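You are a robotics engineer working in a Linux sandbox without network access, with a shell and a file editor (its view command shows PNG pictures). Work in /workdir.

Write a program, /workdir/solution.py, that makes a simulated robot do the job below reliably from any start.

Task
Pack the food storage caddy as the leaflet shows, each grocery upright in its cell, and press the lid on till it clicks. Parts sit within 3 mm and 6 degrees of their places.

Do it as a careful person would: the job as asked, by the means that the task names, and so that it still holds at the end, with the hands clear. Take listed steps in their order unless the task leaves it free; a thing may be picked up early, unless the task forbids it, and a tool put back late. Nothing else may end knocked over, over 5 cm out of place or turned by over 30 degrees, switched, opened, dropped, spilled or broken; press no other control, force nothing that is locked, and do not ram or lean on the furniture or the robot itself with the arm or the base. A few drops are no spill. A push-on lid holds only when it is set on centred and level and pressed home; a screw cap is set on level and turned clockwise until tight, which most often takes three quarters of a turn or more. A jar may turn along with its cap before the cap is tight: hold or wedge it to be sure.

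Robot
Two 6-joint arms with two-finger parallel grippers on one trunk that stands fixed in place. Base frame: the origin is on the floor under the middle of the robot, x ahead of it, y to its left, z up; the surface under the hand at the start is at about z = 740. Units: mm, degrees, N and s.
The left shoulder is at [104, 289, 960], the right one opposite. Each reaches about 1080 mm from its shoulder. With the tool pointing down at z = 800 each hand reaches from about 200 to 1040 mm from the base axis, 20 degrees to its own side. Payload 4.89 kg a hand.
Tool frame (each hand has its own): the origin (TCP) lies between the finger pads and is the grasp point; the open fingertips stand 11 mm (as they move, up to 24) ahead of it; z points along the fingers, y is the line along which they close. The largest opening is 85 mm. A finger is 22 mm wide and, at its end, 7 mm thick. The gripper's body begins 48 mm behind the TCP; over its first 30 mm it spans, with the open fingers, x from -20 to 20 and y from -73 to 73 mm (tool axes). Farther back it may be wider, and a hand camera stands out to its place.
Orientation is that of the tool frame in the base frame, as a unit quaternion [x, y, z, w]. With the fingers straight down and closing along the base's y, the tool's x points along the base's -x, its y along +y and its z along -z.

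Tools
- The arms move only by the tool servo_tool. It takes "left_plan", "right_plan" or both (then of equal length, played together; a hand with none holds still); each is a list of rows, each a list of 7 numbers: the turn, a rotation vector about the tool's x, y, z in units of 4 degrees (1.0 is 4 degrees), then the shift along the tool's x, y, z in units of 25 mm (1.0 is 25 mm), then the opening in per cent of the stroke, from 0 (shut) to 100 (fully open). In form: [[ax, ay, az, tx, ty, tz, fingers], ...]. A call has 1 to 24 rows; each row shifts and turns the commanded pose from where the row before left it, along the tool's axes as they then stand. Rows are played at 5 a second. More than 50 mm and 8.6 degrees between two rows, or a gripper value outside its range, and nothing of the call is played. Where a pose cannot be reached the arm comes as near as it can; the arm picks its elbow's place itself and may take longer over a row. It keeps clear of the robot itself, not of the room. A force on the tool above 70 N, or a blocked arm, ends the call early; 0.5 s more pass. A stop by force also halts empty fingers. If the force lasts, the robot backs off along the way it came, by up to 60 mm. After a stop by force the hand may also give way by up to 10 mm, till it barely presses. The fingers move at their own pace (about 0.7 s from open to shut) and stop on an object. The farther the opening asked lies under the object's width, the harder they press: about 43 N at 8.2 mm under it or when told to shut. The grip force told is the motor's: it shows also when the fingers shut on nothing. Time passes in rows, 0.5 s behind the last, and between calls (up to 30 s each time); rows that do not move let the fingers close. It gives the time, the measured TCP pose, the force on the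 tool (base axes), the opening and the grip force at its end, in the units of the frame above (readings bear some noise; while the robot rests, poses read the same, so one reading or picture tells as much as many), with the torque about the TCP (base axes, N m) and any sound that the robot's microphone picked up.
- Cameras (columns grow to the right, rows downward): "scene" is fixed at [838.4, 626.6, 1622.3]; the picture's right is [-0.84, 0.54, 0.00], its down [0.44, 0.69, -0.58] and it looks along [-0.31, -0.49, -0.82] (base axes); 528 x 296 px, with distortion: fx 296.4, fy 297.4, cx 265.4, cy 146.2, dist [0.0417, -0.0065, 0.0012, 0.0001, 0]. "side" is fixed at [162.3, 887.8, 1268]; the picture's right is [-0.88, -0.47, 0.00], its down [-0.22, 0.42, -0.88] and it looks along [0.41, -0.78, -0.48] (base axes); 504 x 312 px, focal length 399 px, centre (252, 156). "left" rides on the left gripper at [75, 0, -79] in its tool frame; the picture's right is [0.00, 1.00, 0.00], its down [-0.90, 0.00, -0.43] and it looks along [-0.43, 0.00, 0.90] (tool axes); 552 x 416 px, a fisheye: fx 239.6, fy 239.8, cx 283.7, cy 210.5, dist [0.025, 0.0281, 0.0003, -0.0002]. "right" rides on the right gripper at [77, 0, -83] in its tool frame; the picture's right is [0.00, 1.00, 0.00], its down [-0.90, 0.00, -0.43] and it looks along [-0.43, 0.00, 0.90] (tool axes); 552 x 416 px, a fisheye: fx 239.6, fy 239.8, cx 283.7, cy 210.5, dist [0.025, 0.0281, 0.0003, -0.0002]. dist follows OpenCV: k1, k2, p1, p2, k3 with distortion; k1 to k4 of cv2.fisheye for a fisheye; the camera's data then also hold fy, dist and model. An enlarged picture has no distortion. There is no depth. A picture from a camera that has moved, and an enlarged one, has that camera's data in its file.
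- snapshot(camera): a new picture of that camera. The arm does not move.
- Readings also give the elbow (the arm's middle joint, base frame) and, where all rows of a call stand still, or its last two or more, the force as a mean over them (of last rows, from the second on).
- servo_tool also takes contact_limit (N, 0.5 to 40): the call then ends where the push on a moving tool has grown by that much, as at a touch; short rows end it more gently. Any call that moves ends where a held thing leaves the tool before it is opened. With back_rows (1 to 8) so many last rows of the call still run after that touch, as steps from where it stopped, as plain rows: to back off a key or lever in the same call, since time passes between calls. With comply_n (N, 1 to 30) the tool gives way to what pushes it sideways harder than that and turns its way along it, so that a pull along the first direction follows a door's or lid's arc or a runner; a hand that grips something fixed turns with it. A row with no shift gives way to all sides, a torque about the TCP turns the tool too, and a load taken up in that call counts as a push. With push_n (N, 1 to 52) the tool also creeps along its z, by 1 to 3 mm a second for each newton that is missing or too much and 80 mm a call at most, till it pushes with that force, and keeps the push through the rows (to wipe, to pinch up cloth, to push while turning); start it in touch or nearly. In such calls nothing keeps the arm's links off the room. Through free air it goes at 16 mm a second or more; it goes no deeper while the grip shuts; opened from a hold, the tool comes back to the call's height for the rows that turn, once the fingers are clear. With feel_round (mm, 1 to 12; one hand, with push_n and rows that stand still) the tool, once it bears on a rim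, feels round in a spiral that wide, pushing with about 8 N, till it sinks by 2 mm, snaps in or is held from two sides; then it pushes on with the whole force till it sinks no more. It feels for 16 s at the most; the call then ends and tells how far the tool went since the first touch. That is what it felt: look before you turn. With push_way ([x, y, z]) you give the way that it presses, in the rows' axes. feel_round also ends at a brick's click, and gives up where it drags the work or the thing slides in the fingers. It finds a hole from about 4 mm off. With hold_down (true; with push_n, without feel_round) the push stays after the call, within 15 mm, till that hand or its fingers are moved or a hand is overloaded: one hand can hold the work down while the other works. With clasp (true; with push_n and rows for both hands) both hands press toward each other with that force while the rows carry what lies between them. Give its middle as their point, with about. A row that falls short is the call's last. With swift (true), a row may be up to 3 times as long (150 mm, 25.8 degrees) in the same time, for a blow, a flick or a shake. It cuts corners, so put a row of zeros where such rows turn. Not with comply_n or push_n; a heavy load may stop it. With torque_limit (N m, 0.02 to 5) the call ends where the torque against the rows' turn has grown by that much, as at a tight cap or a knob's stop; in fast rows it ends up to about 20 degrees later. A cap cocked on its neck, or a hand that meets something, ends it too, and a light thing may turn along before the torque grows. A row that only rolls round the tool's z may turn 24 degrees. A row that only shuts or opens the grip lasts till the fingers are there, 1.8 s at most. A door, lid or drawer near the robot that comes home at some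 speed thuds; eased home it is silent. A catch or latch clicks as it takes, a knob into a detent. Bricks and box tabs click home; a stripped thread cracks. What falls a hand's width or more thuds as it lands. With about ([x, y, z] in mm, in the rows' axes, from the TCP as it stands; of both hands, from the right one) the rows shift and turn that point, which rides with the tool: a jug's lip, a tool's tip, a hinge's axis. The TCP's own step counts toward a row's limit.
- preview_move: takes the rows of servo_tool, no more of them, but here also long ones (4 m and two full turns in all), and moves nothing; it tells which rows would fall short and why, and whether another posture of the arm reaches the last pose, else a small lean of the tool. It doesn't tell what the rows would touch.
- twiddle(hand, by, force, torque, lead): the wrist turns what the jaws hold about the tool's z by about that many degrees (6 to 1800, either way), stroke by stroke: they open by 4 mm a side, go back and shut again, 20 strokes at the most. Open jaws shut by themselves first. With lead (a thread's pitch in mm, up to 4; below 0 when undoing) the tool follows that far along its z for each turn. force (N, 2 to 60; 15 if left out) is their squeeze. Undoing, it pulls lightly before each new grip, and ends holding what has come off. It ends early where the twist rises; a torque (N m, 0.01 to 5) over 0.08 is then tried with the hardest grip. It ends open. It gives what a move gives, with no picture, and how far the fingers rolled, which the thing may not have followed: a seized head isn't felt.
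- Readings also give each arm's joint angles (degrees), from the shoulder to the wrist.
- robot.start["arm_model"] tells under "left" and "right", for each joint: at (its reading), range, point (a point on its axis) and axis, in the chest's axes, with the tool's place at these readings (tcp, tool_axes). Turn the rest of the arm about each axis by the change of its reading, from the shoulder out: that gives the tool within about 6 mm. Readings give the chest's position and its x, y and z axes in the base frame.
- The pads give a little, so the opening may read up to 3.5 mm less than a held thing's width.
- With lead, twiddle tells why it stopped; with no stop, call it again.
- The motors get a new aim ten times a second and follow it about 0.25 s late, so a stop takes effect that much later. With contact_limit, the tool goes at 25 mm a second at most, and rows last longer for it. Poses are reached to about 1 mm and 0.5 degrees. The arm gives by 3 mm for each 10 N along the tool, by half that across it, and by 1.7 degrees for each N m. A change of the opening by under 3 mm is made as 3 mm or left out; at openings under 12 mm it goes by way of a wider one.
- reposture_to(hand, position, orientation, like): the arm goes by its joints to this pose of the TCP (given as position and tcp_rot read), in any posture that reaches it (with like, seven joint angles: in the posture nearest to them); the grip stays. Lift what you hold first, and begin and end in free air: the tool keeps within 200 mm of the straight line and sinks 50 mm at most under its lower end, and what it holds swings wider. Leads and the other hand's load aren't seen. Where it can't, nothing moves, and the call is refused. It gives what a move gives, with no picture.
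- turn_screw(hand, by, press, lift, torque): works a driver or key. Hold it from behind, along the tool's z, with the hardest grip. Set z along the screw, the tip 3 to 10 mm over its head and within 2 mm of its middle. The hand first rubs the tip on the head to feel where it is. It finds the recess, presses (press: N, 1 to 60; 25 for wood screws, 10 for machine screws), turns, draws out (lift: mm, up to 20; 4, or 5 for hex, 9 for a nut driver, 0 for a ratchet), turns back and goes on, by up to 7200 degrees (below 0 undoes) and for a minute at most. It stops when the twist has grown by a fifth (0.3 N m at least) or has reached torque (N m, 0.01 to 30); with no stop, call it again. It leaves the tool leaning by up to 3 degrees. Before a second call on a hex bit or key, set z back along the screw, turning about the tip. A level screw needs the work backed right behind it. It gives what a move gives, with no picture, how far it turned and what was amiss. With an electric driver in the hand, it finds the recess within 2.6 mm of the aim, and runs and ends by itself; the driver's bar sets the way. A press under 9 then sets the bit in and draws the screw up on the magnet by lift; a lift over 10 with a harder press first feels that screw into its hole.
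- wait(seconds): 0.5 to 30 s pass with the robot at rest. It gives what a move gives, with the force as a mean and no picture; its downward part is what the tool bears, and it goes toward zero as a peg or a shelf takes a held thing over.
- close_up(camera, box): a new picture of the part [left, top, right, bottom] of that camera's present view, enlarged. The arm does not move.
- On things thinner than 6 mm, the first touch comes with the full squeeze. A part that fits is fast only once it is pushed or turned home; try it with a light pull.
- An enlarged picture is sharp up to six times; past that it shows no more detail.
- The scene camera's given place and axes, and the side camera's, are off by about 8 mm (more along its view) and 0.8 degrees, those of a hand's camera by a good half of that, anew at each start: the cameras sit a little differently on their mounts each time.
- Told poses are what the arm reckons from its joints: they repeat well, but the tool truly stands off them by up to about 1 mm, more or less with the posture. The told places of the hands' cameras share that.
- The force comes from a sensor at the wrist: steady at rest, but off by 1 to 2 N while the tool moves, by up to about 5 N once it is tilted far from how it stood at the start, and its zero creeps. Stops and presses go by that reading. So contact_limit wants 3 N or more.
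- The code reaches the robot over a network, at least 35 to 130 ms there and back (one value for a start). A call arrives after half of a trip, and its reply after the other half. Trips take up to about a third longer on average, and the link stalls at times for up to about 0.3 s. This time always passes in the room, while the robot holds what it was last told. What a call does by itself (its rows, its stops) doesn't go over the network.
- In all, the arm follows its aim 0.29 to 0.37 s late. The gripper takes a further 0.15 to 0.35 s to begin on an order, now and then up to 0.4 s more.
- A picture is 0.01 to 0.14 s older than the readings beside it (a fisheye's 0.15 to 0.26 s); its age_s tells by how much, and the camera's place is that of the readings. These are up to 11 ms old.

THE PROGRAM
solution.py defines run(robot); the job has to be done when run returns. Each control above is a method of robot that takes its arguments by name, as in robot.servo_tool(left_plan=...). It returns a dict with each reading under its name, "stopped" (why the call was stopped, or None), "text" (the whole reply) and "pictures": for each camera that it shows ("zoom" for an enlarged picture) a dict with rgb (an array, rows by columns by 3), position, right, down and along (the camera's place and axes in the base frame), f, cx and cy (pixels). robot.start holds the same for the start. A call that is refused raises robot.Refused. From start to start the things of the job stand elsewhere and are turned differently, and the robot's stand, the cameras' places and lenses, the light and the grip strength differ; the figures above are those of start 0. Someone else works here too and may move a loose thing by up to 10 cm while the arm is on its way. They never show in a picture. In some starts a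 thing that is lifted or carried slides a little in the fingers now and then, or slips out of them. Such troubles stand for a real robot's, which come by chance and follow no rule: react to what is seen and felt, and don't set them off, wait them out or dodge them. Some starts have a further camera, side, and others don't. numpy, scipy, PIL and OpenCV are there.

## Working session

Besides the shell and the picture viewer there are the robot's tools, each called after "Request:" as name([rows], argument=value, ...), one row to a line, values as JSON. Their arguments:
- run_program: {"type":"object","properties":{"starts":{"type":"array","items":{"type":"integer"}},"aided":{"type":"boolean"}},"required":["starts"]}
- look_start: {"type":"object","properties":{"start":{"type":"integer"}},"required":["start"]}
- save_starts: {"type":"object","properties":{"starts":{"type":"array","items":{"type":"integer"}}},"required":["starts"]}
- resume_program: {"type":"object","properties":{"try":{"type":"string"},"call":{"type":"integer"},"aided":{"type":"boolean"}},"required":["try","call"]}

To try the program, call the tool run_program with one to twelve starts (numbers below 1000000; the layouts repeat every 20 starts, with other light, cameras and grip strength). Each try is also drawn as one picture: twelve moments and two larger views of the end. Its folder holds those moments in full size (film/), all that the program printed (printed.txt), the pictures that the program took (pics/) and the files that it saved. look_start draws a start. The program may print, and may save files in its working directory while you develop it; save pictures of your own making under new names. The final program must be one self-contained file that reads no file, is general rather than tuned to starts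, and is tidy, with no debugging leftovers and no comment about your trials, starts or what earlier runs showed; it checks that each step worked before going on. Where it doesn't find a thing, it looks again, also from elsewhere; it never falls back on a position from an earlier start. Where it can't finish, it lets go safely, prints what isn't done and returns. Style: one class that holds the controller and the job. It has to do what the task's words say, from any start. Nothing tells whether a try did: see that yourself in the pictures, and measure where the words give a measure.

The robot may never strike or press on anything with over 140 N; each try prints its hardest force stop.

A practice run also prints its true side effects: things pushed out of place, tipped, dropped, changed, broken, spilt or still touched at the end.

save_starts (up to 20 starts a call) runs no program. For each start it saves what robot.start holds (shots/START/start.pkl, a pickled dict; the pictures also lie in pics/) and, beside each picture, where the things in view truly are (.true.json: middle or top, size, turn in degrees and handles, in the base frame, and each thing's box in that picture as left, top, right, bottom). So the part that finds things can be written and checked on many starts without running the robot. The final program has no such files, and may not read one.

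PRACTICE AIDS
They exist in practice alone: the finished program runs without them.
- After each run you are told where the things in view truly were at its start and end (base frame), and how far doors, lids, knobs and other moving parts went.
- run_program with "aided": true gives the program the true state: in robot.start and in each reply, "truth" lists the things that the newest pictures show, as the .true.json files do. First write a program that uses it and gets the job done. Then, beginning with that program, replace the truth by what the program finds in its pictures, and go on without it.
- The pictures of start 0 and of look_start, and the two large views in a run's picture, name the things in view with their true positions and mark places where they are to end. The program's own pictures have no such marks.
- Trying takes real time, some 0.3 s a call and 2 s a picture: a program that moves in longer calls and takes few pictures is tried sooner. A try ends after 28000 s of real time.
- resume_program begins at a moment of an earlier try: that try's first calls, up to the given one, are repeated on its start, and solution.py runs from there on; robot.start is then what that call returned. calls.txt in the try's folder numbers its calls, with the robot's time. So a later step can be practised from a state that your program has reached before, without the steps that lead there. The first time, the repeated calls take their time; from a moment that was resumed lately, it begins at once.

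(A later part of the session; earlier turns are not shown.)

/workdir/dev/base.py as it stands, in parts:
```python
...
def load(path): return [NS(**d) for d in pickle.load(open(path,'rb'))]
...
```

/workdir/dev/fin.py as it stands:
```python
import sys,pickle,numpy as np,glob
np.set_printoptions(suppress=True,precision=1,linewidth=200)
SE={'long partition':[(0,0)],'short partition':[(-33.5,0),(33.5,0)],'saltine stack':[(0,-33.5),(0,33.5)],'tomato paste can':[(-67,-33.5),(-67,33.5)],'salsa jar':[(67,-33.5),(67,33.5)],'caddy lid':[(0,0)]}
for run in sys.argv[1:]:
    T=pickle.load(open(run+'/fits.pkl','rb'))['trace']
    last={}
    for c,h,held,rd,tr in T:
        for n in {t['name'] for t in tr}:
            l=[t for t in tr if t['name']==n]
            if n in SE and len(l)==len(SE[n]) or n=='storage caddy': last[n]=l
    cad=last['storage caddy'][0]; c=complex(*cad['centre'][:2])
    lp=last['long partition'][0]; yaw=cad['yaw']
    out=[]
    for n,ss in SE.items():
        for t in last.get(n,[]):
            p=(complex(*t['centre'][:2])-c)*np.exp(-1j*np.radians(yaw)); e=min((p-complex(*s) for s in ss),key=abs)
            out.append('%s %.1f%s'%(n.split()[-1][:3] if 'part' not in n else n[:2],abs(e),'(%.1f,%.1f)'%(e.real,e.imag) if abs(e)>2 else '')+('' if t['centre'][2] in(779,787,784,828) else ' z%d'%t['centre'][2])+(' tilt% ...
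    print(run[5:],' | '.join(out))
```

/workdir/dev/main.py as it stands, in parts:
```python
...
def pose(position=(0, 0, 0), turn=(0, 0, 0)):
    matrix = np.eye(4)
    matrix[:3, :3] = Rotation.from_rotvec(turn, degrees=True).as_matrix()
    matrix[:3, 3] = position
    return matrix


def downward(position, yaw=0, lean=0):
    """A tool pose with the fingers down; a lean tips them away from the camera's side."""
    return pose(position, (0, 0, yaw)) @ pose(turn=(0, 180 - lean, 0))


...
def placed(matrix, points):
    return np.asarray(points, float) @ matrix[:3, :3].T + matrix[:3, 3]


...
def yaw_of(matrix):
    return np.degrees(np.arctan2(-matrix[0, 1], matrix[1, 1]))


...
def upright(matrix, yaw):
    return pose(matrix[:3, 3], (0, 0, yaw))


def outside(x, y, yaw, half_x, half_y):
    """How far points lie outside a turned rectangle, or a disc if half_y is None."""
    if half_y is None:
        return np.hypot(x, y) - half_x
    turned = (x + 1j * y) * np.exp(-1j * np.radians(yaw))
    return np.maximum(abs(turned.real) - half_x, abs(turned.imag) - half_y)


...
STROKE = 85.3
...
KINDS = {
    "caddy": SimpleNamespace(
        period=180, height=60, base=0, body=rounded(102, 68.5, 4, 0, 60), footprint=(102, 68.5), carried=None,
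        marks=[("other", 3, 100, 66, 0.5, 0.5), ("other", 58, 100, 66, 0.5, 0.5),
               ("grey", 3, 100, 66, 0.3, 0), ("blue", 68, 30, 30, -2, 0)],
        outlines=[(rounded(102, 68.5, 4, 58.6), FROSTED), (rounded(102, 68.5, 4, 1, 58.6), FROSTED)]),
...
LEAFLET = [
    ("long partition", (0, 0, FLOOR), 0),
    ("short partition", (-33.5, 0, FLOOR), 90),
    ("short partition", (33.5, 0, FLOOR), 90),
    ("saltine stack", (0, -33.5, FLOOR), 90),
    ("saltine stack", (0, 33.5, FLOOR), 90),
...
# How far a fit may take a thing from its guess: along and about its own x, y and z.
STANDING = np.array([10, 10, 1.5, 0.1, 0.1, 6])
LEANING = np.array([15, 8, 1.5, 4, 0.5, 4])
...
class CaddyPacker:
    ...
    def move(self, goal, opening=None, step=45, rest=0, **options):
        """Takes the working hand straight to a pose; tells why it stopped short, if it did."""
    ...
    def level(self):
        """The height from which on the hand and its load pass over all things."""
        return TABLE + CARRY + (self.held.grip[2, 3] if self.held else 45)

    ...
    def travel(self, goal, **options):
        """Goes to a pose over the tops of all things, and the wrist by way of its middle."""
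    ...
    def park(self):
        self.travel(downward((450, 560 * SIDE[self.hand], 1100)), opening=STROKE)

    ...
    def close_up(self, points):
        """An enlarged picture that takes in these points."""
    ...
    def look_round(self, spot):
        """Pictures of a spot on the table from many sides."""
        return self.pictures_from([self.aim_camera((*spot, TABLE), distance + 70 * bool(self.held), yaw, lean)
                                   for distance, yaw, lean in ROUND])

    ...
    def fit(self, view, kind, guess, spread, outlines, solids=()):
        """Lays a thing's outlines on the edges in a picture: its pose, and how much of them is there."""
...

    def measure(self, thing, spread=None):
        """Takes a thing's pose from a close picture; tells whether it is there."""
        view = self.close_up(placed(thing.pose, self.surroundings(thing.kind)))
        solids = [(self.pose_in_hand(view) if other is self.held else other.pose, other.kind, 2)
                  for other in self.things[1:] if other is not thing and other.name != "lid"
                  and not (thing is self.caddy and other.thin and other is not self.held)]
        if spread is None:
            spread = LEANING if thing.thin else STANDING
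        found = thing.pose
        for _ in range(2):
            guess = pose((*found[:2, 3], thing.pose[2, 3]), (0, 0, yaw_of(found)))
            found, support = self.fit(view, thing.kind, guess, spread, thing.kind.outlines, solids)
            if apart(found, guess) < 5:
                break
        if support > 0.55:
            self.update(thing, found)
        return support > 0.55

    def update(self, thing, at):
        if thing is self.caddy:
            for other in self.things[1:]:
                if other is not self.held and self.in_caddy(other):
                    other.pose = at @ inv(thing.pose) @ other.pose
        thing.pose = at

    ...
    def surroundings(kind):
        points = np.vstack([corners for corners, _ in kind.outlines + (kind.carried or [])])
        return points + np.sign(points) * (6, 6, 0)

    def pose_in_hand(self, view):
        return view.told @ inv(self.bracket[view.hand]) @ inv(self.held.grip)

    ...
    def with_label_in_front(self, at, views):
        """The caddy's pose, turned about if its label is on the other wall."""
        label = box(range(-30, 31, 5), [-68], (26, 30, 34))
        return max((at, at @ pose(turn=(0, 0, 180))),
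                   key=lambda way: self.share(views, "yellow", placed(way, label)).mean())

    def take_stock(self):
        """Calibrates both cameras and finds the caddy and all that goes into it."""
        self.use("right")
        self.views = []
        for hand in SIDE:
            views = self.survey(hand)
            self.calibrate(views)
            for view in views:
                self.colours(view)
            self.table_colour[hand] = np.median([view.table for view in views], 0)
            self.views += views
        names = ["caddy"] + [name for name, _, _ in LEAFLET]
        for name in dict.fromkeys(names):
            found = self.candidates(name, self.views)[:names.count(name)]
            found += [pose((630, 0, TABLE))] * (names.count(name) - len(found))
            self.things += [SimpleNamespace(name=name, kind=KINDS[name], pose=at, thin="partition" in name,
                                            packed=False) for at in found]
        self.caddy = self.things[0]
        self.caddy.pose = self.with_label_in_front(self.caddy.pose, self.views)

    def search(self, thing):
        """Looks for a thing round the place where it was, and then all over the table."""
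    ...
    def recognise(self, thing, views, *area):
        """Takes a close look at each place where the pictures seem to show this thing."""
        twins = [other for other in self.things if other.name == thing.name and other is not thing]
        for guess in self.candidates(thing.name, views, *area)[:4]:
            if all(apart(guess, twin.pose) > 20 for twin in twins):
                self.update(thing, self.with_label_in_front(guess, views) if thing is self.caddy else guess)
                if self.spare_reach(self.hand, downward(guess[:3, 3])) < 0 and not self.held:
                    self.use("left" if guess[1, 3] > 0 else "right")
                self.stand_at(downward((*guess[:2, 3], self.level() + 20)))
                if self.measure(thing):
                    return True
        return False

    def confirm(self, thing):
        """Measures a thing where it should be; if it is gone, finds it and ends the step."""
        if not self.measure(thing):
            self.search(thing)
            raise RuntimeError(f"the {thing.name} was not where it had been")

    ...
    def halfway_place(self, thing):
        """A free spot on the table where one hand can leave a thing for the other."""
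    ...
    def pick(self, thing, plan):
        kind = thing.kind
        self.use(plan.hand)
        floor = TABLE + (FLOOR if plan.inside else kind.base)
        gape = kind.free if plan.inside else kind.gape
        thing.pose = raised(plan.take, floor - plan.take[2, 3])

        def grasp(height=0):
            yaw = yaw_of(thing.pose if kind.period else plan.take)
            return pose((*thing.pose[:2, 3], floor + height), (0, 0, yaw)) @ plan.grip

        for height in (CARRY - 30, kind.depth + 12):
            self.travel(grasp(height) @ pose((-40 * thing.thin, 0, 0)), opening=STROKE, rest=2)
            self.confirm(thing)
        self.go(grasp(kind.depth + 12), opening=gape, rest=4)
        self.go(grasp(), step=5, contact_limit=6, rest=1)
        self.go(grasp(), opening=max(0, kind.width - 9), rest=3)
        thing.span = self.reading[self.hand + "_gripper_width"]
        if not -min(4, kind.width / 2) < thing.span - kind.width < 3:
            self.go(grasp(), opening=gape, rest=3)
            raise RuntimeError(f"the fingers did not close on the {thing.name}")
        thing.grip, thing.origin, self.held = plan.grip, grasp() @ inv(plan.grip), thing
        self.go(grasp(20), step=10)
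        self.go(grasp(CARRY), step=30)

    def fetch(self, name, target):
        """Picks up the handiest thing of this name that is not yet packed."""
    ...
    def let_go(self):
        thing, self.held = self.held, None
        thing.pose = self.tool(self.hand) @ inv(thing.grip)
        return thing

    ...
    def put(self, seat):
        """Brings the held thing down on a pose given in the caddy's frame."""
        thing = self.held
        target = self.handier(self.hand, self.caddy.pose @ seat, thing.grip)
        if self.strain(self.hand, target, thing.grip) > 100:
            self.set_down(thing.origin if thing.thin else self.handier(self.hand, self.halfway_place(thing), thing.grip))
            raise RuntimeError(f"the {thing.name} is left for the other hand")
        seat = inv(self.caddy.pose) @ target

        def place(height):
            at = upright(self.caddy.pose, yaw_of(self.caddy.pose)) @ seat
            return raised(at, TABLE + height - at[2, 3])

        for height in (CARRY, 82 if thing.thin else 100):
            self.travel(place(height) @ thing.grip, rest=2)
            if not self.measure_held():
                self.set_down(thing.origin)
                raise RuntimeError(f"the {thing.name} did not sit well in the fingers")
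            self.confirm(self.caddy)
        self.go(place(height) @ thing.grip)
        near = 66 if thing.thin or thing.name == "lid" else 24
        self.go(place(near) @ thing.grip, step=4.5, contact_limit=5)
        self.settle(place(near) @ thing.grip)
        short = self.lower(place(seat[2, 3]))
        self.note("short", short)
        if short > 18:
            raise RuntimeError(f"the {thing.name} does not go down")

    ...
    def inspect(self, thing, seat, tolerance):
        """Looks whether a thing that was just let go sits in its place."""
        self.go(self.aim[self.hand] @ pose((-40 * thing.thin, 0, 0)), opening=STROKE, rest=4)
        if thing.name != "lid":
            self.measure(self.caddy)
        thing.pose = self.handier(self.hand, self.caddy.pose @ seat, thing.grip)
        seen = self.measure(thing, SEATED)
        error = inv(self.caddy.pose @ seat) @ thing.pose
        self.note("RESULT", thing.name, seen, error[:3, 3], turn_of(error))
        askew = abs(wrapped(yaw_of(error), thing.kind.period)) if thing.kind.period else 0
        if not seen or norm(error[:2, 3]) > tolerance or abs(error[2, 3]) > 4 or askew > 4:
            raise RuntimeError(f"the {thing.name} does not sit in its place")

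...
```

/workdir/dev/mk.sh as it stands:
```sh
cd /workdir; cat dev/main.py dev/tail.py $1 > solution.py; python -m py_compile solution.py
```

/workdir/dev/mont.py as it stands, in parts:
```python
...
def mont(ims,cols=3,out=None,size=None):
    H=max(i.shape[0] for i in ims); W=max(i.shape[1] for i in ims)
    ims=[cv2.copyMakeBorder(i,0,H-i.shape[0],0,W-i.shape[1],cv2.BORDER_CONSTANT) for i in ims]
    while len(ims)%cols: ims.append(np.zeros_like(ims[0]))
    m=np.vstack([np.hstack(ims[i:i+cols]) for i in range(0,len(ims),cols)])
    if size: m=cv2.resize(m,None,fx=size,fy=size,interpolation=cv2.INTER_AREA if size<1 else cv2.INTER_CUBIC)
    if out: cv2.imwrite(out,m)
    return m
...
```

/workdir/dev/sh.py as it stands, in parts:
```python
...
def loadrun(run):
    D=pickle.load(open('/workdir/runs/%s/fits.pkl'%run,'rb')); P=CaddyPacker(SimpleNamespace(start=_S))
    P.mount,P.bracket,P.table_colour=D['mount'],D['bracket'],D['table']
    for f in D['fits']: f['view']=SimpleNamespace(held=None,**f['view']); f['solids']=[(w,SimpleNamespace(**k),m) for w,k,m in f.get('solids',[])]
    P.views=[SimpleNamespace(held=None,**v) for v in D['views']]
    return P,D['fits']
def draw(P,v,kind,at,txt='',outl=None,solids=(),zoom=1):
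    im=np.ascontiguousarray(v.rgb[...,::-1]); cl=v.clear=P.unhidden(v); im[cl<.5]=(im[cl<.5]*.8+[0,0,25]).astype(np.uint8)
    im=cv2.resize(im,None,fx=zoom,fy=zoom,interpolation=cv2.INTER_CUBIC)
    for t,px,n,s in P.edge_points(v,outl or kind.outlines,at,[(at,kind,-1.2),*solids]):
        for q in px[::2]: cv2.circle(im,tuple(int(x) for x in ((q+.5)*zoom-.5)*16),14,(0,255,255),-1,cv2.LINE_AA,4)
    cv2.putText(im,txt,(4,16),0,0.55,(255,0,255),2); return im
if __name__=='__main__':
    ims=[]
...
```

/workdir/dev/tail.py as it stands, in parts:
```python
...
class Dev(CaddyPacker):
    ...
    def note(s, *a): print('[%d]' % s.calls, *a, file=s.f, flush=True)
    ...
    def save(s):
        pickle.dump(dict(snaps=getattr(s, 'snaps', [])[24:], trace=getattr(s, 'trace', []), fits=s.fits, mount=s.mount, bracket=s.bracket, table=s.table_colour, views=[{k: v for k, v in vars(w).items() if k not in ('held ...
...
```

```bash
cd /workdir && grep 'FIT.*caddy' runs/010_start12/log.txt | head -6 | cut -c1-170; grep -B7 'SETBACK' runs/010_start13/log.txt | grep -v TEXT | cut -c1-190; grep -A30 'SETBACK' runs/010_start13/log.txt | grep -E 'FIT|short|pressed' | cut -c1-170;  grep -B14 'SETBACK' runs/010_start13/log.txt | grep FIT | cut -c1-170; python dev/fin.py runs/010_start{5,7,8,9,10,11,13,14,15}; python dev/sh.py 010_start12 $(grep 'FIT.*caddy' runs/010_start12/log.txt | sed -n '3,5p' | awk '{print $3}')
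```

```text
[63]  FIT 3 caddy  sup 0.91 d [-3.8 -0.6 -0.2] [-0.   0.   2.4] at [740.8  21.6 739.8] true-est(tool) [ 0.8 -0.6 -0.2] yaw -0.4 tilt 0
[66]  FIT 5 caddy  sup 0.97 d [-0.3  0.1 -0.3] [-0.  0. -0.] at [741.1  21.5 739.5] true-est(tool) [ 1.1 -0.5 -0.5] yaw -0.4 tilt 0
[78]  FIT 6 caddy  sup 0.58 d [-9.5  0.   0.4] [0.  0.  0.2] at [750.6  21.9 740. ] true-est(tool) [10.6 -0.4  0. ] yaw -0.6 tilt 0
[78]  FIT 7 caddy  sup 0.70 d [-8.8  0.   0.5] [ 0.  0. -0.] at [759.3  22.3 740. ] true-est(tool) [19.3 -0.4  0.1] yaw -0.6 tilt 0
[93]  FIT 13 caddy  sup 0.45 d [-0.2  1.3 -0.7] [-0.   0.   0.1] at [759.5  21.  739.3] true-est(tool) [  0.8 -19.5  -0.7] yaw -0.6 tilt 0
[109]  FIT 14 caddy  sup 0.91 d [-3.9 -0.1 -0.4] [ 0.   0.  -0.4] at [741.2  21.6 739.6] true-est(tool) [ 1.2 -0.6 -0.4] yaw -0.6 tilt 0
[335]   mv r [509.1  12.7 874.3] yaw -6.1 {'contact_limit': 5} e [  0.2  -0.1 -10.2] [ 0.1  0.3 -0.1] F [0.3, 0.1, -1.5] w 14.1 18.9 t 483.1 STOP stopped in row 3 (right hand): the force on 
[335] short 13.199353215651627
[336]   mv r [508.9  12.6 884.5] yaw -6.1 {'push_n': 40, 'push_way': [-0.0059890949312509725, 0.00031773977112742904, 0.9999820147299359]} e [-1.5  0.6 16.2] [-0.1 -1.1  0.1] F [-5.1, -5.1, 
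[336] pressed None 868.3
[337]   mv r [510.4  13.  868.3] yaw -6.2 {'push_n': 52, 'push_way': [0.013972502562524473, -0.0007552704087851066, 0.9999020945766388]} e [-0.3  0.5  0.2] [-0.1 -0.5  0. ] F [-6.4, -4.7, 50
[337] pressed None 868.1
[337] SETBACK the lid did not click
[340]  FIT 82 lid HELD sup 1.00 d [-0.6  0.   7.2] [-0.  -0.  -0.1] at [509.1  13.7 872.3] true-est(tool) [-1.  -0.4  0.3] yaw 0.2 tilt 2
[341]  FIT 83 caddy  sup 0.72 d [-9.3 -0.3  0.1] [0. 0. 0.] at [518.5  12.4 739.1] true-est(tool) [-0.5  0.7 -0.9] yaw 0.0 tilt 0
[341]  FIT 84 caddy  sup 0.72 d [-0.  -0.   0.1] [ 0.  0. -0.] at [518.5  12.4 739.1] true-est(tool) [-0.5  0.7 -0.9] yaw 0.0 tilt 0
[343]  FIT 85 lid HELD sup 0.99 d [-0.  -0.  -0.1] [ 0. -0.  0.] at [519.7  12.7 840. ] true-est(tool) [-1.5 -0.4 -0. ] yaw 0.1 tilt 2
[344]  FIT 86 caddy  sup 0.70 d [-0.1 -0.2 -0.1] [-0.  0.  0.] at [518.6  12.5 739. ] true-est(tool) [-0.4  0.5 -1. ] yaw 0.0 tilt 0
[352] short 2.058499491626435
[353] pressed snap 863.9
[358]  FIT 87 lid  sup 1.00 d [0.7 0.5 0.6] [-0. -0. -0.] at [519.3  12.9 790.6] true-est(tool) [-0.7  0.1 -0.4] yaw 0.1 tilt 0
[328]  FIT 81 caddy  sup 0.65 d [8.6 0.  0. ] [ 0.  0. -0.] at [509.2  13.1 739. ] true-est(tool) [-8.9 -0.1 -0.9] yaw 0.1 tilt 0
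010_start5 lo 1.0 | sh 0.6 | sh 0.4 | sta 1.1 | sta 2.4(-0.3,-2.4) | can 1.2 | can 1.7 | jar 1.7 | jar 0.8 | lid 0.0
010_start7 lo 0.0 | sh 0.8 | sh 0.5 | sta 0.7 | sta 0.9 | can 0.5 | can 2.2(2.2,-0.1) | jar 0.5 | jar 0.8 | lid 0.0
010_start8 lo 1.0 | sh 0.5 | sh 0.5 | sta 0.5 | sta 1.0 | can 1.3 | can 2.5(1.7,1.8) | jar 0.7 | jar 0.7 | lid 0.0
010_start9 lo 0.0 | sh 0.3 | sh 0.8 | sta 0.8 | sta 1.8 | can 0.7 | can 1.1 | jar 0.7 | jar 1.1 | lid 0.0
010_start10 lo 0.0 | sh 0.3 | sh 0.3 | sta 1.5 | sta 1.1 | can 1.5 | can 1.8 | jar 0.8 | jar 1.2 | lid 0.0
010_start11 lo 1.0 | sh 0.7 | sh 0.9 | sta 1.3 | sta 0.7 | can 1.5 | can 1.5 | jar 0.2 | jar 1.6 | lid 0.0
010_start13 lo 1.4 | sh 0.8 | sh 0.6 | sta 1.5 | sta 0.6 | can 2.2(2.2,-0.5) | can 2.2(2.0,0.9) | jar 0.3 | jar 0.9 | lid 0.0
010_start14 lo 0.0 | sh 0.7 | sh 0.8 | sta 0.7 | sta 0.8 | can 1.6 | can 0.9 | jar 1.6 | jar 0.7 | lid 0.0
010_start15 lo 0.0 | sh 0.7 | sh 0.5 | sta 0.7 | sta 0.7 | can 2.2(2.2,-0.1) | can 0.5 | jar 1.2 | jar 1.2 | lid 0.0
```

View /workdir/v/a.png

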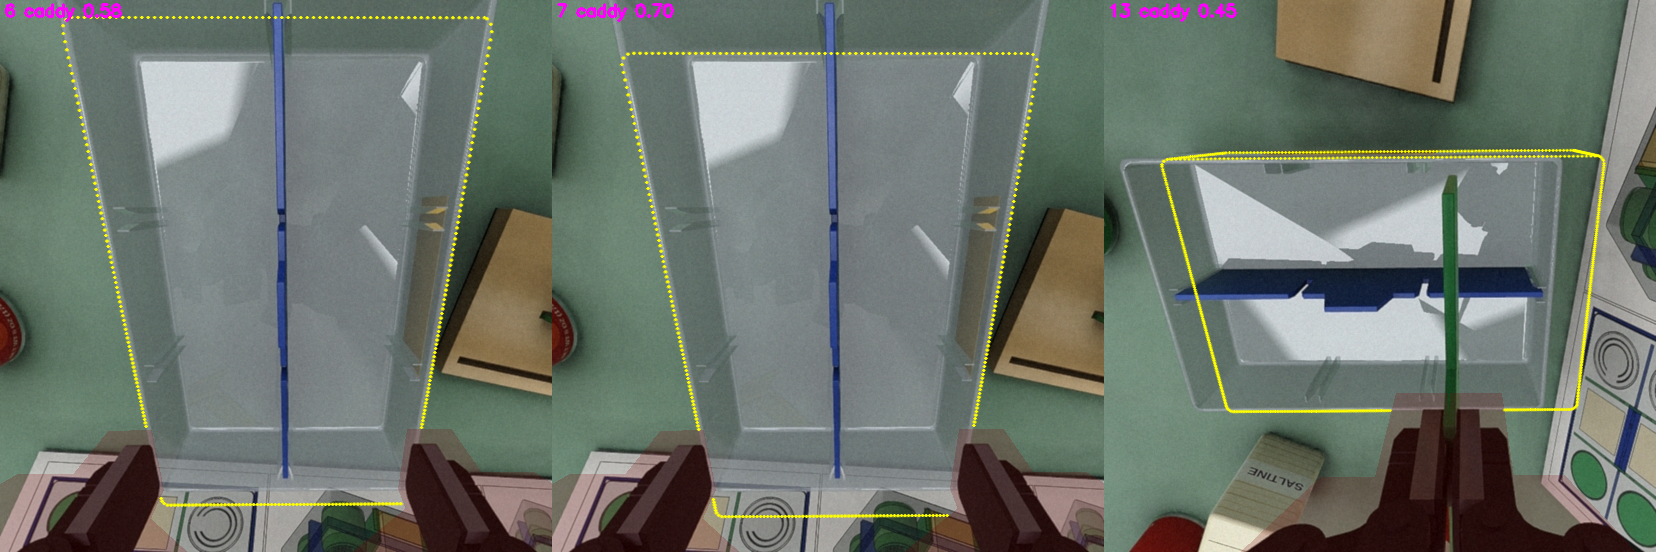

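```bash
cd /workdir/dev && cat > b4.py <<'E'
from sh import *
import sys
TIGHT=np.array([2.5,2.5,1.5,.1,.1,1]); k=KINDS['caddy']
def extra(nparts):
    o=[]
    for name,foot,yaw in LEAFLET[:nparts]:
        if 'partition' in name: o+=[(placed(pose(foot,(0,0,yaw)),c),t) for c,t in KINDS[name].outlines]
    return o
ims=[]; R={m:[] for m in ('wide','tight','wide+','tight+')}
for run in sys.argv[1:]:
    run=run.split('/')[-1]; P,F=loadrun(run); log=open('/workdir/runs/%s/log.txt'%run).read().split('\n'); done=0; nd={}
    for l in log:
        if 'RESULT' in l: done+=1
        if ' FIT ' in l: nd[int(l.split()[2])]=done
    for i,f in enumerate(F):
        if f['name']!='caddy' or not f['truth'] or nd[i]<1: continue
        t=f['truth']; g=f['guess']
        if norm(g[:2,3]-t['centre'][:2])>3.5: g=g.copy(); g[:2,3]=t['centre'][:2]
        res={}
        for m in R:
            o=k.outlines+(extra(min(nd[i],3)) if '+' in m else [])
            at,s=P.fit(f['view'],k,g,STANDING if 'wide' in m else TIGHT,o,f['solids']); e=norm(at[:2,3]-t['centre'][:2]); R[m].append((e,s)); res[m]=(e,s,at,o)
        if max(r[0] for r in res.values())>2.6 or min(r[1] for r in res.values())<.6:
            print(run,i,nd[i],' '.join('%s %.1f/%.2f'%(m,r[0],r[1]) for m,r in res.items()))
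            if nd[i]>=9: ims.append(draw(P,f['view'],k,res['wide+'][2],'%s %d'%(run,i),res['wide+'][3],f['solids']))
for m in R: a=np.array(R[m]); print(m,len(a),'err mean %.2f max %.1f  sup mean %.2f min %.2f'%(a[:,0].mean(),a[:,0].max(),a[:,1].mean(),a[:,1].min()))
if ims: mont(ims[:3],3,'/workdir/v/a.png')
E
time python b4.py 010_start12 010_start13 010_start15 010_start10
```

```text
010_start13 77 9 wide 7.6/0.76 tight 0.2/0.64 wide+ 0.2/0.56 tight+ 0.2/0.56
010_start13 78 9 wide 7.6/0.76 tight 0.2/0.64 wide+ 0.2/0.56 tight+ 0.2/0.56
010_start13 80 9 wide 8.9/0.65 tight 0.4/0.66 wide+ 8.9/0.55 tight+ 0.4/0.57
010_start13 81 9 wide 8.9/0.65 tight 0.4/0.66 wide+ 0.4/0.57 tight+ 0.4/0.57
010_start13 83 9 wide 0.8/0.72 tight 0.8/0.72 wide+ 0.8/0.59 tight+ 0.8/0.59
010_start13 84 9 wide 0.8/0.72 tight 0.8/0.72 wide+ 0.8/0.59 tight+ 0.8/0.59
010_start13 86 9 wide 0.6/0.70 tight 0.6/0.70 wide+ 0.6/0.60 tight+ 0.6/0.60
wide 109 err mean 1.01 max 8.9  sup mean 0.92 min 0.65
tight 109 err mean 0.72 max 1.4  sup mean 0.92 min 0.64
wide+ 109 err mean 0.80 max 8.9  sup mean 0.89 min 0.55
tight+ 109 err mean 0.72 max 1.4  sup mean 0.89 min 0.56
real	3m44.288s
user	4m32.050s
sys	0m17.939s
```

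View /workdir/v/a.png

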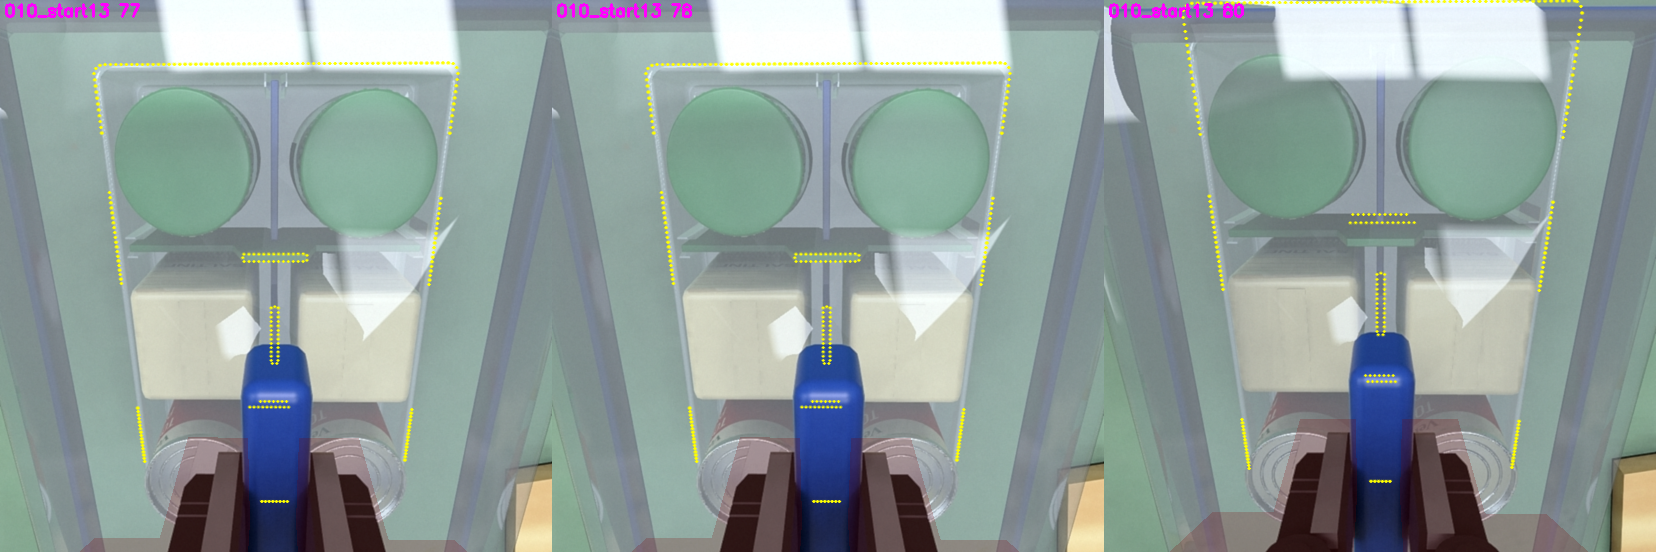

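```bash
cd /workdir && python - <<'E'
s=open('dev/main.py').read()
def rep(a,b):
    global s
    assert s.count(a)==1,(s.count(a),a)
    s=s.replace(a,b)
def between(a,b,new):
    global s
    i=s.index(a); j=s.index(b,i) if b else len(s)
    s=s[:i]+new+s[j:]
between('    def measure(self','    def update(self','''    def measure(self, thing, *spreads):
        """Takes a thing's pose from a close picture; tells whether it is there.

        A later, wider spread is believed only if it fits clearly better than the one before.
        """
        view = self.close_up(placed(thing.pose, self.surroundings(thing.kind)))
        solids = [(self.pose_in_hand(view) if other is self.held else other.pose, other.kind, -1.2 if other.packed else 2)
                  for other in self.things[1:] if other is not thing and other.name != "lid"
                  and not (thing is self.caddy and other.thin and other is not self.held)]
        outlines = thing.kind.outlines
        if thing is self.caddy and self.held and self.held.name == "lid":
            outlines = outlines + [(placed(inv(thing.pose) @ other.pose, corners), tint) for other in self.things
                                   if other.name in ("jar", "saltine stack") for corners, tint in other.kind.outlines]
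        best, needed = None, 0.55
        for spread in spreads:
            found, support = self.fit(view, thing.kind, levelled(thing.pose), spread, outlines, solids)
            if support > needed:
                best, needed = found, support + 0.15
            if needed > 1:
                break
        if best is not None:
            self.update(thing, best)
        return best is not None

''')
rep('''def outside(x, y''','''def levelled(matrix):
    return upright(matrix, yaw_of(matrix))


def outside(x, y''')
rep('''STANDING = np.array([10''','''STEADY = np.array([2.5, 2.5, 1.5, 0.1, 0.1, 1])
STANDING = np.array([10''')
rep('''                if self.measure(thing):
                    return True''','''                if self.measure(thing, LEANING if thing.thin else STANDING):
                    return True''')
rep('''    def confirm(self, thing):''','''    def confirm(self, thing, *spreads):''')
rep('''        if not self.measure(thing):
            self.search''','''        if not self.measure(thing, *spreads):
            self.search''')
rep('''            self.confirm(thing)''','''            self.confirm(thing, LEANING if thing.thin else STANDING)''')
rep('''            self.confirm(self.caddy)''','''            self.confirm(self.caddy, STEADY, STANDING)''')
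rep('''            self.measure(self.caddy)''','''            self.measure(self.caddy, STEADY)''')
rep('''        self.caddy.pose = self.with_label_in_front(self.caddy.pose, self.views)
''','''        if not self.recognise(self.caddy, self.views):
            self.search(self.caddy)
''')
rep("at = upright(self.caddy.pose, yaw_of(self.caddy.pose)) @ seat","at = levelled(self.caddy.pose) @ seat")
open('dev/main.py','w').write(s)
E
cat > dev/x_drop.py <<'E'

def run(robot):
    d = Dev(robot); out = []
    try:
        d.take_stock()
        rng = np.random.default_rng(int(abs(d.caddy.pose[0, 3]) * 10))
        rack = [t for t in d.things if t.name == 'short partition'][0].pose.copy()
        mode = int(round(robot.start['left_position'][0])) % 2
        order = [('long partition', 'table'), ('short partition', 'rack'), ('short partition', 'caddy' if mode else 'table'), ('saltine stack', 'table'), ('can', 'table'), ('jar', 'table'),
                 ('can' if mode else 'jar', 'caddy'), ('saltine stack', 'lid'), ('lid', 'rack')]
        for name, where in order:
            d.fetch(name, d.caddy.pose @ pose((0, 0, 4), (0, 0, 0))); thing = d.held
            lid = d.things[-1]
            at = {'table': lambda: d.halfway_place(thing) if not thing.thin else pose(((rack[:3, 3] + d.caddy.pose[:3, 3]) / 2)), 'rack': lambda: pose(rack[:3, 3] + (-45, -50, 0)),
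                  'caddy': lambda: pose(placed(d.caddy.pose, (60, 45 * (not thing.thin), 0))), 'lid': lambda: pose(lid.pose[:3, 3] + (60, -70, 0))}[where]()
            if where == 'rack' and name == 'lid': at = pose(rack[:3, 3] + (-110, -30, 0))
            lean = 0 if name == 'lid' or thing.thin else 28
            tool = downward((at[0, 3], at[1, 3], d.level() + 5), yaw_of(d.aim[d.hand]) * 0.5 + rng.uniform(-25, 25), lean)
            d.travel(tool); d.let_go(); d.move(tool, opening=STROKE, rest=8); thing.packed = True
            known = [(o.name, o.pose.copy()) for o in d.things if not o.packed]
            thing.pose = pose((0, 0, -500)); spot = tool[:2, 3]
            views = d.look_round(spot)
            tr = [t for t in d.truth if name.split()[0] in t['name']]
            d.note('DROP', name, where, spot, [(t['centre'], t.get('yaw'), t.get('tilt')) for t in tr])
            out.append(dict(name=name, where=where, spot=spot, known=known, truth=d.truth, views=[{k: x for k, x in vars(v).items() if k != 'held'} for v in views]))
        d.park()
    except Exception: d.note(traceback.format_exc()); print(traceback.format_exc()[-200:])
    d.snaps = []; d.save(); pickle.dump(out, open('drops.pkl', 'wb'))
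E
sh dev/mk.sh dev/x_drop.py
```

```text
(no output)
```

Request:
run_program(starts=[1,2,4,8], aided=true)

```text
start 1: the program ran to its end; ended at 463 s after 282 calls; force stops 0; side effects: store paste on the floor; store salsa was dropped, not set down; store paste was dropped, not set down; store paste was dropped, not set down; picture: runs/011_start1/film.png
truly, at the start (base frame, mm): storage caddy middle [529.0, 31.0, 770.0], turned -27.0 degrees; long partition middle [775.0, 336.0, 780.0], turned -71.0 degrees; short partition middle [742.0, 325.0, 780.0], turned -71.0 degrees; short partition middle [709.0, 314.0, 780.0], turned -71.0 degrees; tomato paste can middle [782.0, -53.0, 783.0], turned -156.0 degrees; tomato paste can middle [805.0, -177.0, 783.0], turned 112.0 degrees; saltine stack middle [595.0, -171.0, 783.0], turned -94.0 degrees; saltine stack middle [711.0, 91.0, 783.0], turned -174.0 degrees; salsa jar middle [902.0, -237.0, 780.0], turned 114.0 degrees; salsa jar middle [549.0, -250.0, 780.0], turned -13.0 degrees; caddy lid middle [476.0, 326.0, 777.0], turned -27.0 degrees; medium sauce bottle middle [605.0, 493.0, 799.0], turned -115.0 degrees; price ticket middle [532.0, 497.0, 770.0], turned -90.0 degrees; hot sauce bottle middle [687.0, 493.0, 799.0], turned -105.0 degrees; partition block middle [741.0, 325.0, 748.0], turned -71.0 degrees; mild sauce bottle middle [605.0, 575.0, 799.0], turned -55.0 degrees
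truly, at the end (base frame, mm): storage caddy middle [530.0, 32.0, 770.0], turned -30.0 degrees; long partition middle [661.0, 134.0, 744.0], turned -71.0 degrees; short partition middle [488.0, 48.0, 745.0], turned 100.0 degrees; short partition middle [645.0, 241.0, 741.0], turned -64.0 degrees; tomato paste can middle [577.0, -15.0, 770.0], turned 151.0 degrees; tomato paste can middle [407.0, 5.0, 26.0], turned -44.0 degrees; saltine stack middle [695.0, 190.0, 768.0], turned 19.0 degrees; saltine stack middle [493.0, -222.0, 764.0], turned 18.0 degrees; salsa jar middle [902.0, -237.0, 780.0], turned 114.0 degrees; salsa jar middle [434.0, -34.0, 766.0], turned 45.0 degrees; caddy lid middle [602.0, 264.0, 807.0], turned -9.0 degrees; price ticket middle [532.0, 575.0, 770.0], turned -90.0 degrees; price ticket middle [532.0, 497.0, 770.0], turned -90.0 degrees; mild sauce bottle middle [605.0, 575.0, 799.0], turned -55.0 degrees; price ticket middle [532.0, 653.0, 770.0], turned -90.0 degrees; medium sauce bottle middle [605.0, 493.0, 799.0], turned -115.0 degrees
truly, parts that move: yellow mailer left outer wall turns from 90 (shut) to 0 (open) degrees: 0 at the start, 0 to 0 on the way, 0 at the end; yellow mailer left wall top turns from 90 (shut) to 0 (open) degrees: 0 at the start, 0 to 0 on the way, 0 at the end; yellow mailer left back ear turns from 90 (shut) to 0 (open) degrees: 0 at the start, 0 to 0 on the way, 0 at the end; yellow mailer left inner wall turns from 90 (shut) to 0 (open) degrees: 0 at the start, 0 to 0 on the way, 0 at the end; yellow mailer left front ear turns from 90 (shut) to 0 (open) degrees: -0 at the start, -0 to -0 on the way, -0 at the end

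start 2: the program ran to its end; ended at 459 s after 281 calls; force stops 0; side effects: store salsa was dropped, not set down; store paste was dropped, not set down; store salsa was dropped, not set down; picture: runs/011_start2/film.png
truly, at the start (base frame, mm): storage caddy middle [576.0, -38.0, 770.0], turned -172.0 degrees; long partition middle [765.0, 233.0, 780.0], turned -95.0 degrees; short partition middle [730.0, 236.0, 780.0], turned -95.0 degrees; short partition middle [695.0, 239.0, 780.0], turned -95.0 degrees; tomato paste can middle [755.0, -15.0, 783.0], turned -28.0 degrees; tomato paste can middle [743.0, -376.0, 783.0], turned -105.0 degrees; saltine stack middle [670.0, -274.0, 783.0], turned -19.0 degrees; saltine stack middle [546.0, -266.0, 783.0], turned 41.0 degrees; salsa jar middle [743.0, -221.0, 780.0], turned 91.0 degrees; salsa jar middle [444.0, -322.0, 780.0], turned 163.0 degrees; caddy lid middle [437.0, 180.0, 777.0], turned 88.0 degrees; hot sauce bottle middle [687.0, 443.0, 799.0], turned -105.0 degrees; partition block middle [728.0, 236.0, 748.0], turned -95.0 degrees; medium sauce bottle middle [605.0, 443.0, 799.0], turned -115.0 degrees; mild sauce bottle middle [769.0, 443.0, 799.0], turned -80.0 degrees; medium sauce bottle middle [687.0, 525.0, 799.0], turned -30.0 degrees
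truly, at the end (base frame, mm): storage caddy middle [600.0, -36.0, 770.0], turned -172.0 degrees; long partition middle [644.0, 76.0, 750.0], turned -164.0 degrees; short partition middle [623.0, 190.0, 751.0], turned 176.0 degrees; short partition middle [588.0, 139.0, 749.0], turned 134.0 degrees; tomato paste can middle [462.0, -11.0, 766.0], turned -165.0 degrees; tomato paste can middle [743.0, -376.0, 783.0], turned -105.0 degrees; saltine stack middle [558.0, 110.0, 771.0], turned 66.0 degrees; saltine stack middle [441.0, -122.0, 783.0], turned 122.0 degrees; salsa jar middle [610.0, -46.0, 770.0], turned 119.0 degrees; salsa jar middle [320.0, -40.0, 766.0], turned -56.0 degrees; caddy lid middle [582.0, 167.0, 788.0], turned 50.0 degrees; price ticket middle [532.0, 525.0, 770.0], turned -90.0 degrees; price ticket middle [532.0, 603.0, 770.0], turned -90.0 degrees; mild sauce bottle middle [605.0, 525.0, 799.0], turned -55.0 degrees; hot sauce bottle middle [605.0, 607.0, 799.0], turned -45.0 degrees; price ticket middle [532.0, 447.0, 770.0], turned -90.0 degrees
truly, parts that move: yellow mailer left wall top turns from 90 (shut) to 0 (open) degrees: 0 at the start, 0 to 0 on the way, 0 at the end; yellow mailer left inner wall turns from 90 (shut) to 0 (open) degrees: 0 at the start, 0 to 0 on the way, 0 at the end; yellow mailer left outer wall turns from 90 (shut) to 0 (open) degrees: 0 at the start, 0 to 0 on the way, 0 at the end; yellow mailer left back ear turns from 90 (shut) to 0 (open) degrees: 0 at the start, 0 to 0 on the way, 0 at the end; yellow mailer left front ear turns from 90 (shut) to 0 (open) degrees: -0 at the start, -0 to -0 on the way, -0 at the end

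start 4: the program ran to its end; ended at 446 s after 284 calls; force stops 0; side effects: none; picture: runs/011_start4/film.png
truly, at the start (base frame, mm): storage caddy middle [634.0, 131.0, 770.0], turned 4.0 degrees; long partition middle [753.0, 330.0, 780.0], turned -96.0 degrees; short partition middle [718.0, 333.0, 780.0], turned -96.0 degrees; short partition middle [684.0, 337.0, 780.0], turned -96.0 degrees; tomato paste can middle [535.0, -156.0, 783.0], turned 5.0 degrees; tomato paste can middle [317.0, -27.0, 783.0], turned -125.0 degrees; saltine stack middle [532.0, -64.0, 783.0], turned 127.0 degrees; saltine stack middle [443.0, -83.0, 783.0], turned -34.0 degrees; salsa jar middle [668.0, -235.0, 780.0], turned 43.0 degrees; salsa jar middle [625.0, -68.0, 780.0], turned 171.0 degrees; caddy lid middle [459.0, 351.0, 777.0], turned -52.0 degrees; sardine tin middle [512.0, -335.0, 750.0], turned -2.0 degrees; hot sauce bottle middle [637.0, 543.0, 799.0], turned -105.0 degrees; mild sauce bottle middle [719.0, 543.0, 799.0], turned -80.0 degrees; partition block middle [717.0, 334.0, 748.0], turned -96.0 degrees; medium sauce bottle middle [555.0, 543.0, 799.0], turned -115.0 degrees
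truly, at the end (base frame, mm): storage caddy middle [655.0, 115.0, 770.0], turned 1.0 degrees; long partition middle [675.0, 233.0, 760.0], turned 179.0 degrees; short partition middle [682.0, 218.0, 759.0], turned -179.0 degrees; short partition middle [641.0, 219.0, 758.0], turned -168.0 degrees; tomato paste can middle [535.0, -156.0, 783.0], turned 5.0 degrees; tomato paste can middle [524.0, 232.0, 783.0], turned 51.0 degrees; saltine stack middle [580.0, 293.0, 773.0], turned 113.0 degrees; saltine stack middle [407.0, 189.0, 764.0], turned 140.0 degrees; salsa jar middle [645.0, 97.0, 770.0], turned 180.0 degrees; salsa jar middle [435.0, 33.0, 766.0], turned 34.0 degrees; caddy lid middle [612.0, 294.0, 808.0], turned -40.0 degrees; medium sauce bottle middle [555.0, 543.0, 799.0], turned -115.0 degrees; price ticket middle [482.0, 547.0, 770.0], turned -90.0 degrees; mild sauce bottle middle [555.0, 625.0, 799.0], turned -55.0 degrees; price ticket middle [482.0, 625.0, 770.0], turned -90.0 degrees; hot sauce bottle middle [555.0, 707.0, 799.0], turned -45.0 degrees
truly, parts that move: yellow mailer left back ear turns from 90 (shut) to 0 (open) degrees: 0 at the start, 0 to 0 on the way, 0 at the end; yellow mailer back wall turns from 90 (shut) to 0 (open) degrees: -0 at the start, -0 to -0 on the way, -0 at the end; yellow mailer left outer wall turns from 90 (shut) to 0 (open) degrees: 0 at the start, 0 to 0 on the way, 0 at the end; yellow mailer left lid wing turns from 90 (shut) to 0 (open) degrees: 0 at the start, 0 to 0 on the way, 0 at the end; yellow mailer left inner wall turns from 90 (shut) to 0 (open) degrees: 0 at the start, 0 to 0 on the way, 0 at the end

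start 8: the program ran to its end; ended at 310 s after 189 calls; force stops 0; side effects: none; picture: runs/011_start8/film.png
truly, at the start (base frame, mm): storage caddy middle [616.0, -135.0, 770.0], turned -104.0 degrees; long partition middle [798.0, 154.0, 780.0], turned -97.0 degrees; short partition middle [764.0, 159.0, 780.0], turned -97.0 degrees; short partition middle [729.0, 164.0, 780.0], turned -97.0 degrees; tomato paste can middle [775.0, -207.0, 783.0], turned 159.0 degrees; tomato paste can middle [784.0, -450.0, 783.0], turned -165.0 degrees; saltine stack middle [514.0, -352.0, 783.0], turned 169.0 degrees; saltine stack middle [703.0, -313.0, 783.0], turned 120.0 degrees; salsa jar middle [448.0, -92.0, 780.0], turned 84.0 degrees; salsa jar middle [436.0, -184.0, 780.0], turned 57.0 degrees; caddy lid middle [453.0, 113.0, 777.0], turned -150.0 degrees; hot sauce bottle middle [687.0, 343.0, 799.0], turned -105.0 degrees; medium sauce bottle middle [605.0, 343.0, 799.0], turned -115.0 degrees; mild sauce bottle middle [769.0, 343.0, 799.0], turned -80.0 degrees; partition block middle [762.0, 159.0, 748.0], turned -97.0 degrees; price ticket middle [532.0, 347.0, 770.0], turned -90.0 degrees
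truly, at the end (base frame, mm): storage caddy middle [616.0, -135.0, 770.0], turned -104.0 degrees; long partition middle [647.0, 29.0, 753.0], turned -169.0 degrees; short partition middle [671.0, 102.0, 753.0], turned 97.0 degrees; short partition middle [687.0, 6.0, 749.0], turned -176.0 degrees; tomato paste can middle [775.0, -207.0, 783.0], turned 159.0 degrees; tomato paste can middle [719.0, 305.0, 766.0], turned 129.0 degrees; saltine stack middle [630.0, 189.0, 764.0], turned 148.0 degrees; saltine stack middle [703.0, -313.0, 783.0], turned 120.0 degrees; salsa jar middle [469.0, -91.0, 780.0], turned 77.0 degrees; salsa jar middle [436.0, -184.0, 780.0], turned 57.0 degrees; caddy lid middle [453.0, 113.0, 777.0], turned -150.0 degrees; price ticket middle [532.0, 503.0, 770.0], turned -90.0 degrees; hot sauce bottle middle [605.0, 507.0, 799.0], turned -45.0 degrees; price ticket middle [532.0, 425.0, 770.0], turned -90.0 degrees; mild sauce bottle middle [605.0, 425.0, 799.0], turned -55.0 degrees; ticket block middle [532.0, 425.0, 749.0], turned -90.0 degrees
truly, parts that move: yellow mailer left inner wall turns from 90 (shut) to 0 (open) degrees: 0 at the start, 0 to 0 on the way, 0 at the end; yellow mailer left wall top turns from 90 (shut) to 0 (open) degrees: 0 at the start, 0 to 0 on the way, 0 at the end; yellow mailer left outer wall turns from 90 (shut) to 0 (open) degrees: 0 at the start, 0 to 0 on the way, 0 at the end; yellow mailer left back ear turns from 90 (shut) to 0 (open) degrees: 0 at the start, 0 to 0 on the way, 0 at the end; yellow mailer left lid wing turns from 90 (shut) to 0 (open) degrees: 0 at the start, 0 to 0 on the way, 0 at the end
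)
             ~~~~~~~~~~~~^^^^^^^^^^^^
  File "solution.py", line 244, in move
    raise RuntimeError(f"the {thing.name} slipped out of the fingers")
RuntimeError: the jar slipped out of the fingers
```

```bash
cd /workdir && grep -h DROP runs/011_start*/log.txt | cut -c1-170 | sed 's/\.0//g'; cat > dev/drops.py <<'E'
from sh import *
def loaddrops(run):
    P,F=loadrun(run); D=pickle.load(open('/workdir/runs/%s/drops.pkl'%run,'rb'))
    for d in D: d['views']=[SimpleNamespace(held=None,**v) for v in d['views']]
    return P,D
if __name__=='__main__':
    P,D=loaddrops(sys.argv[1]); ims=[]
    for d in D:
        im=np.ascontiguousarray(d['views'][0].rgb[20:330,70:490,::-1]); cv2.putText(im,d['name']+' '+d['where'],(4,16),0,.55,(255,0,255),2); ims.append(im)
    mont(ims,3,'/workdir/v/a.png',1.2)
E
cd dev; python drops.py 011_start1
```

```text
[78] DROP long partition table [619.6  173.17] [([626, 164, 775], -58, 0)]
[103] DROP short partition rack [665. 265.] [([742, 325, 780], -71, 3), ([628, 242, 741], -58, 90)]
[128] DROP short partition caddy [582.61   41] [([485, 47, 745], 102, 90), ([628, 242, 741], -58, 90)]
[153] DROP saltine stack table [ 440. -120.] [([595, -171, 783], -94, 0), ([517, -184, 764], -143, 90)]
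[179] DROP can table [ 460. -140.] [([782, -53, 783], -156, 0), ([394, -51, 766], -24, 90)]
[204] DROP jar table [ 460. -140.] [([902, -237, 780], 114, 0), ([435, -34, 766], 45, 90)]
[229] DROP can caddy [603.1   447] [([577, -15, 770], 151, 90), ([407, 5, 26], -44, 90)]
[254] DROP saltine stack lid [536. 254.] [([687, 209, 769], 7, 86), ([493, -222, 764], 18, 90)]
[281] DROP lid rack [600. 285.] [([602, 264, 807], -9, 15)]
[78] DROP long partition table [653.66  98.2 ] [([641, 85, 784], -148, 12)]
[103] DROP short partition rack [686. 184.] [([633, 188, 769], 177, 90), ([696, 239, 780], -95, 5)]
[128] DROP short partition table [653.66  98.2 ] [([622, 189, 751], 176, 90), ([590, 142, 749], 116, 97)]
[153] DROP saltine stack table [380. -40.] [([670, -274, 783], -19, 0), ([435, -69, 783], 64, 0)]
[179] DROP can table [380. -40.] [([438, -19, 766], -159, 90), ([743, -376, 783], -105, 0)]
[204] DROP jar table [380. -40.] [([743, -221, 780], 91, 0), ([320, -40, 766], -56, 90)]
[230] DROP jar caddy [523.42 -90.77] [([610, -46, 770], 119, 90), ([320, -40, 766], -56, 90)]
[255] DROP saltine stack lid [497. 110.] [([596, 117, 776], 79, 98), ([441, -122, 783], 122, 0)]
[280] DROP lid rack [621. 204.] [([582, 167, 788], 50, 8)]
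[78] DROP long partition table [676.93 227.65] [([674, 237, 762], 177, 58)]
[103] DROP short partition rack [674. 274.] [([686, 230, 762], 179, 59), ([681, 338, 780], -96, 0)]
[128] DROP short partition table [676.93 227.65] [([685, 227, 760], 180, 62), ([680, 212, 789], 178, 54)]
[154] DROP saltine stack table [440. 140.] [([532, -64, 783], 127, 0), ([482, 168, 764], 95, 90)]
[179] DROP can table [440. 140.] [([535, -156, 783], 5, 0), ([525, 234, 783], 51, 180)]
[204] DROP jar table [440. 140.] [([668, -235, 780], 43, 0), ([435, 33, 766], 34, 90)]
[230] DROP jar caddy [691.56 180.38] [([645, 98, 770], 180, 90), ([435, 33, 766], 34, 90)]
[255] DROP saltine stack lid [518. 281.] [([586, 269, 775], 116, 75), ([407, 189, 764], 140, 90)]
[283] DROP lid rack [609. 294.] [([612, 294, 808], -40, 15)]
[78] DROP long partition table [673.63  13.97] [([642, 45, 753], -173, 78)]
[103] DROP short partition rack [686. 112.] [([675, 104, 753], 92, 98), ([729, 164, 780], -97, 3)]
[128] DROP short partition table [673.63  13.97] [([673, 104, 753], 94, 95), ([687, 6, 750], -175, 75)]
[154] DROP saltine stack table [620. 180.] [([645, 192, 785], 157, 6), ([703, -313, 783], 120, 0)]
[180] DROP can table [620. 180.] [([775, -207, 783], 159, 0), ([719, 305, 766], 129, 90)]
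```

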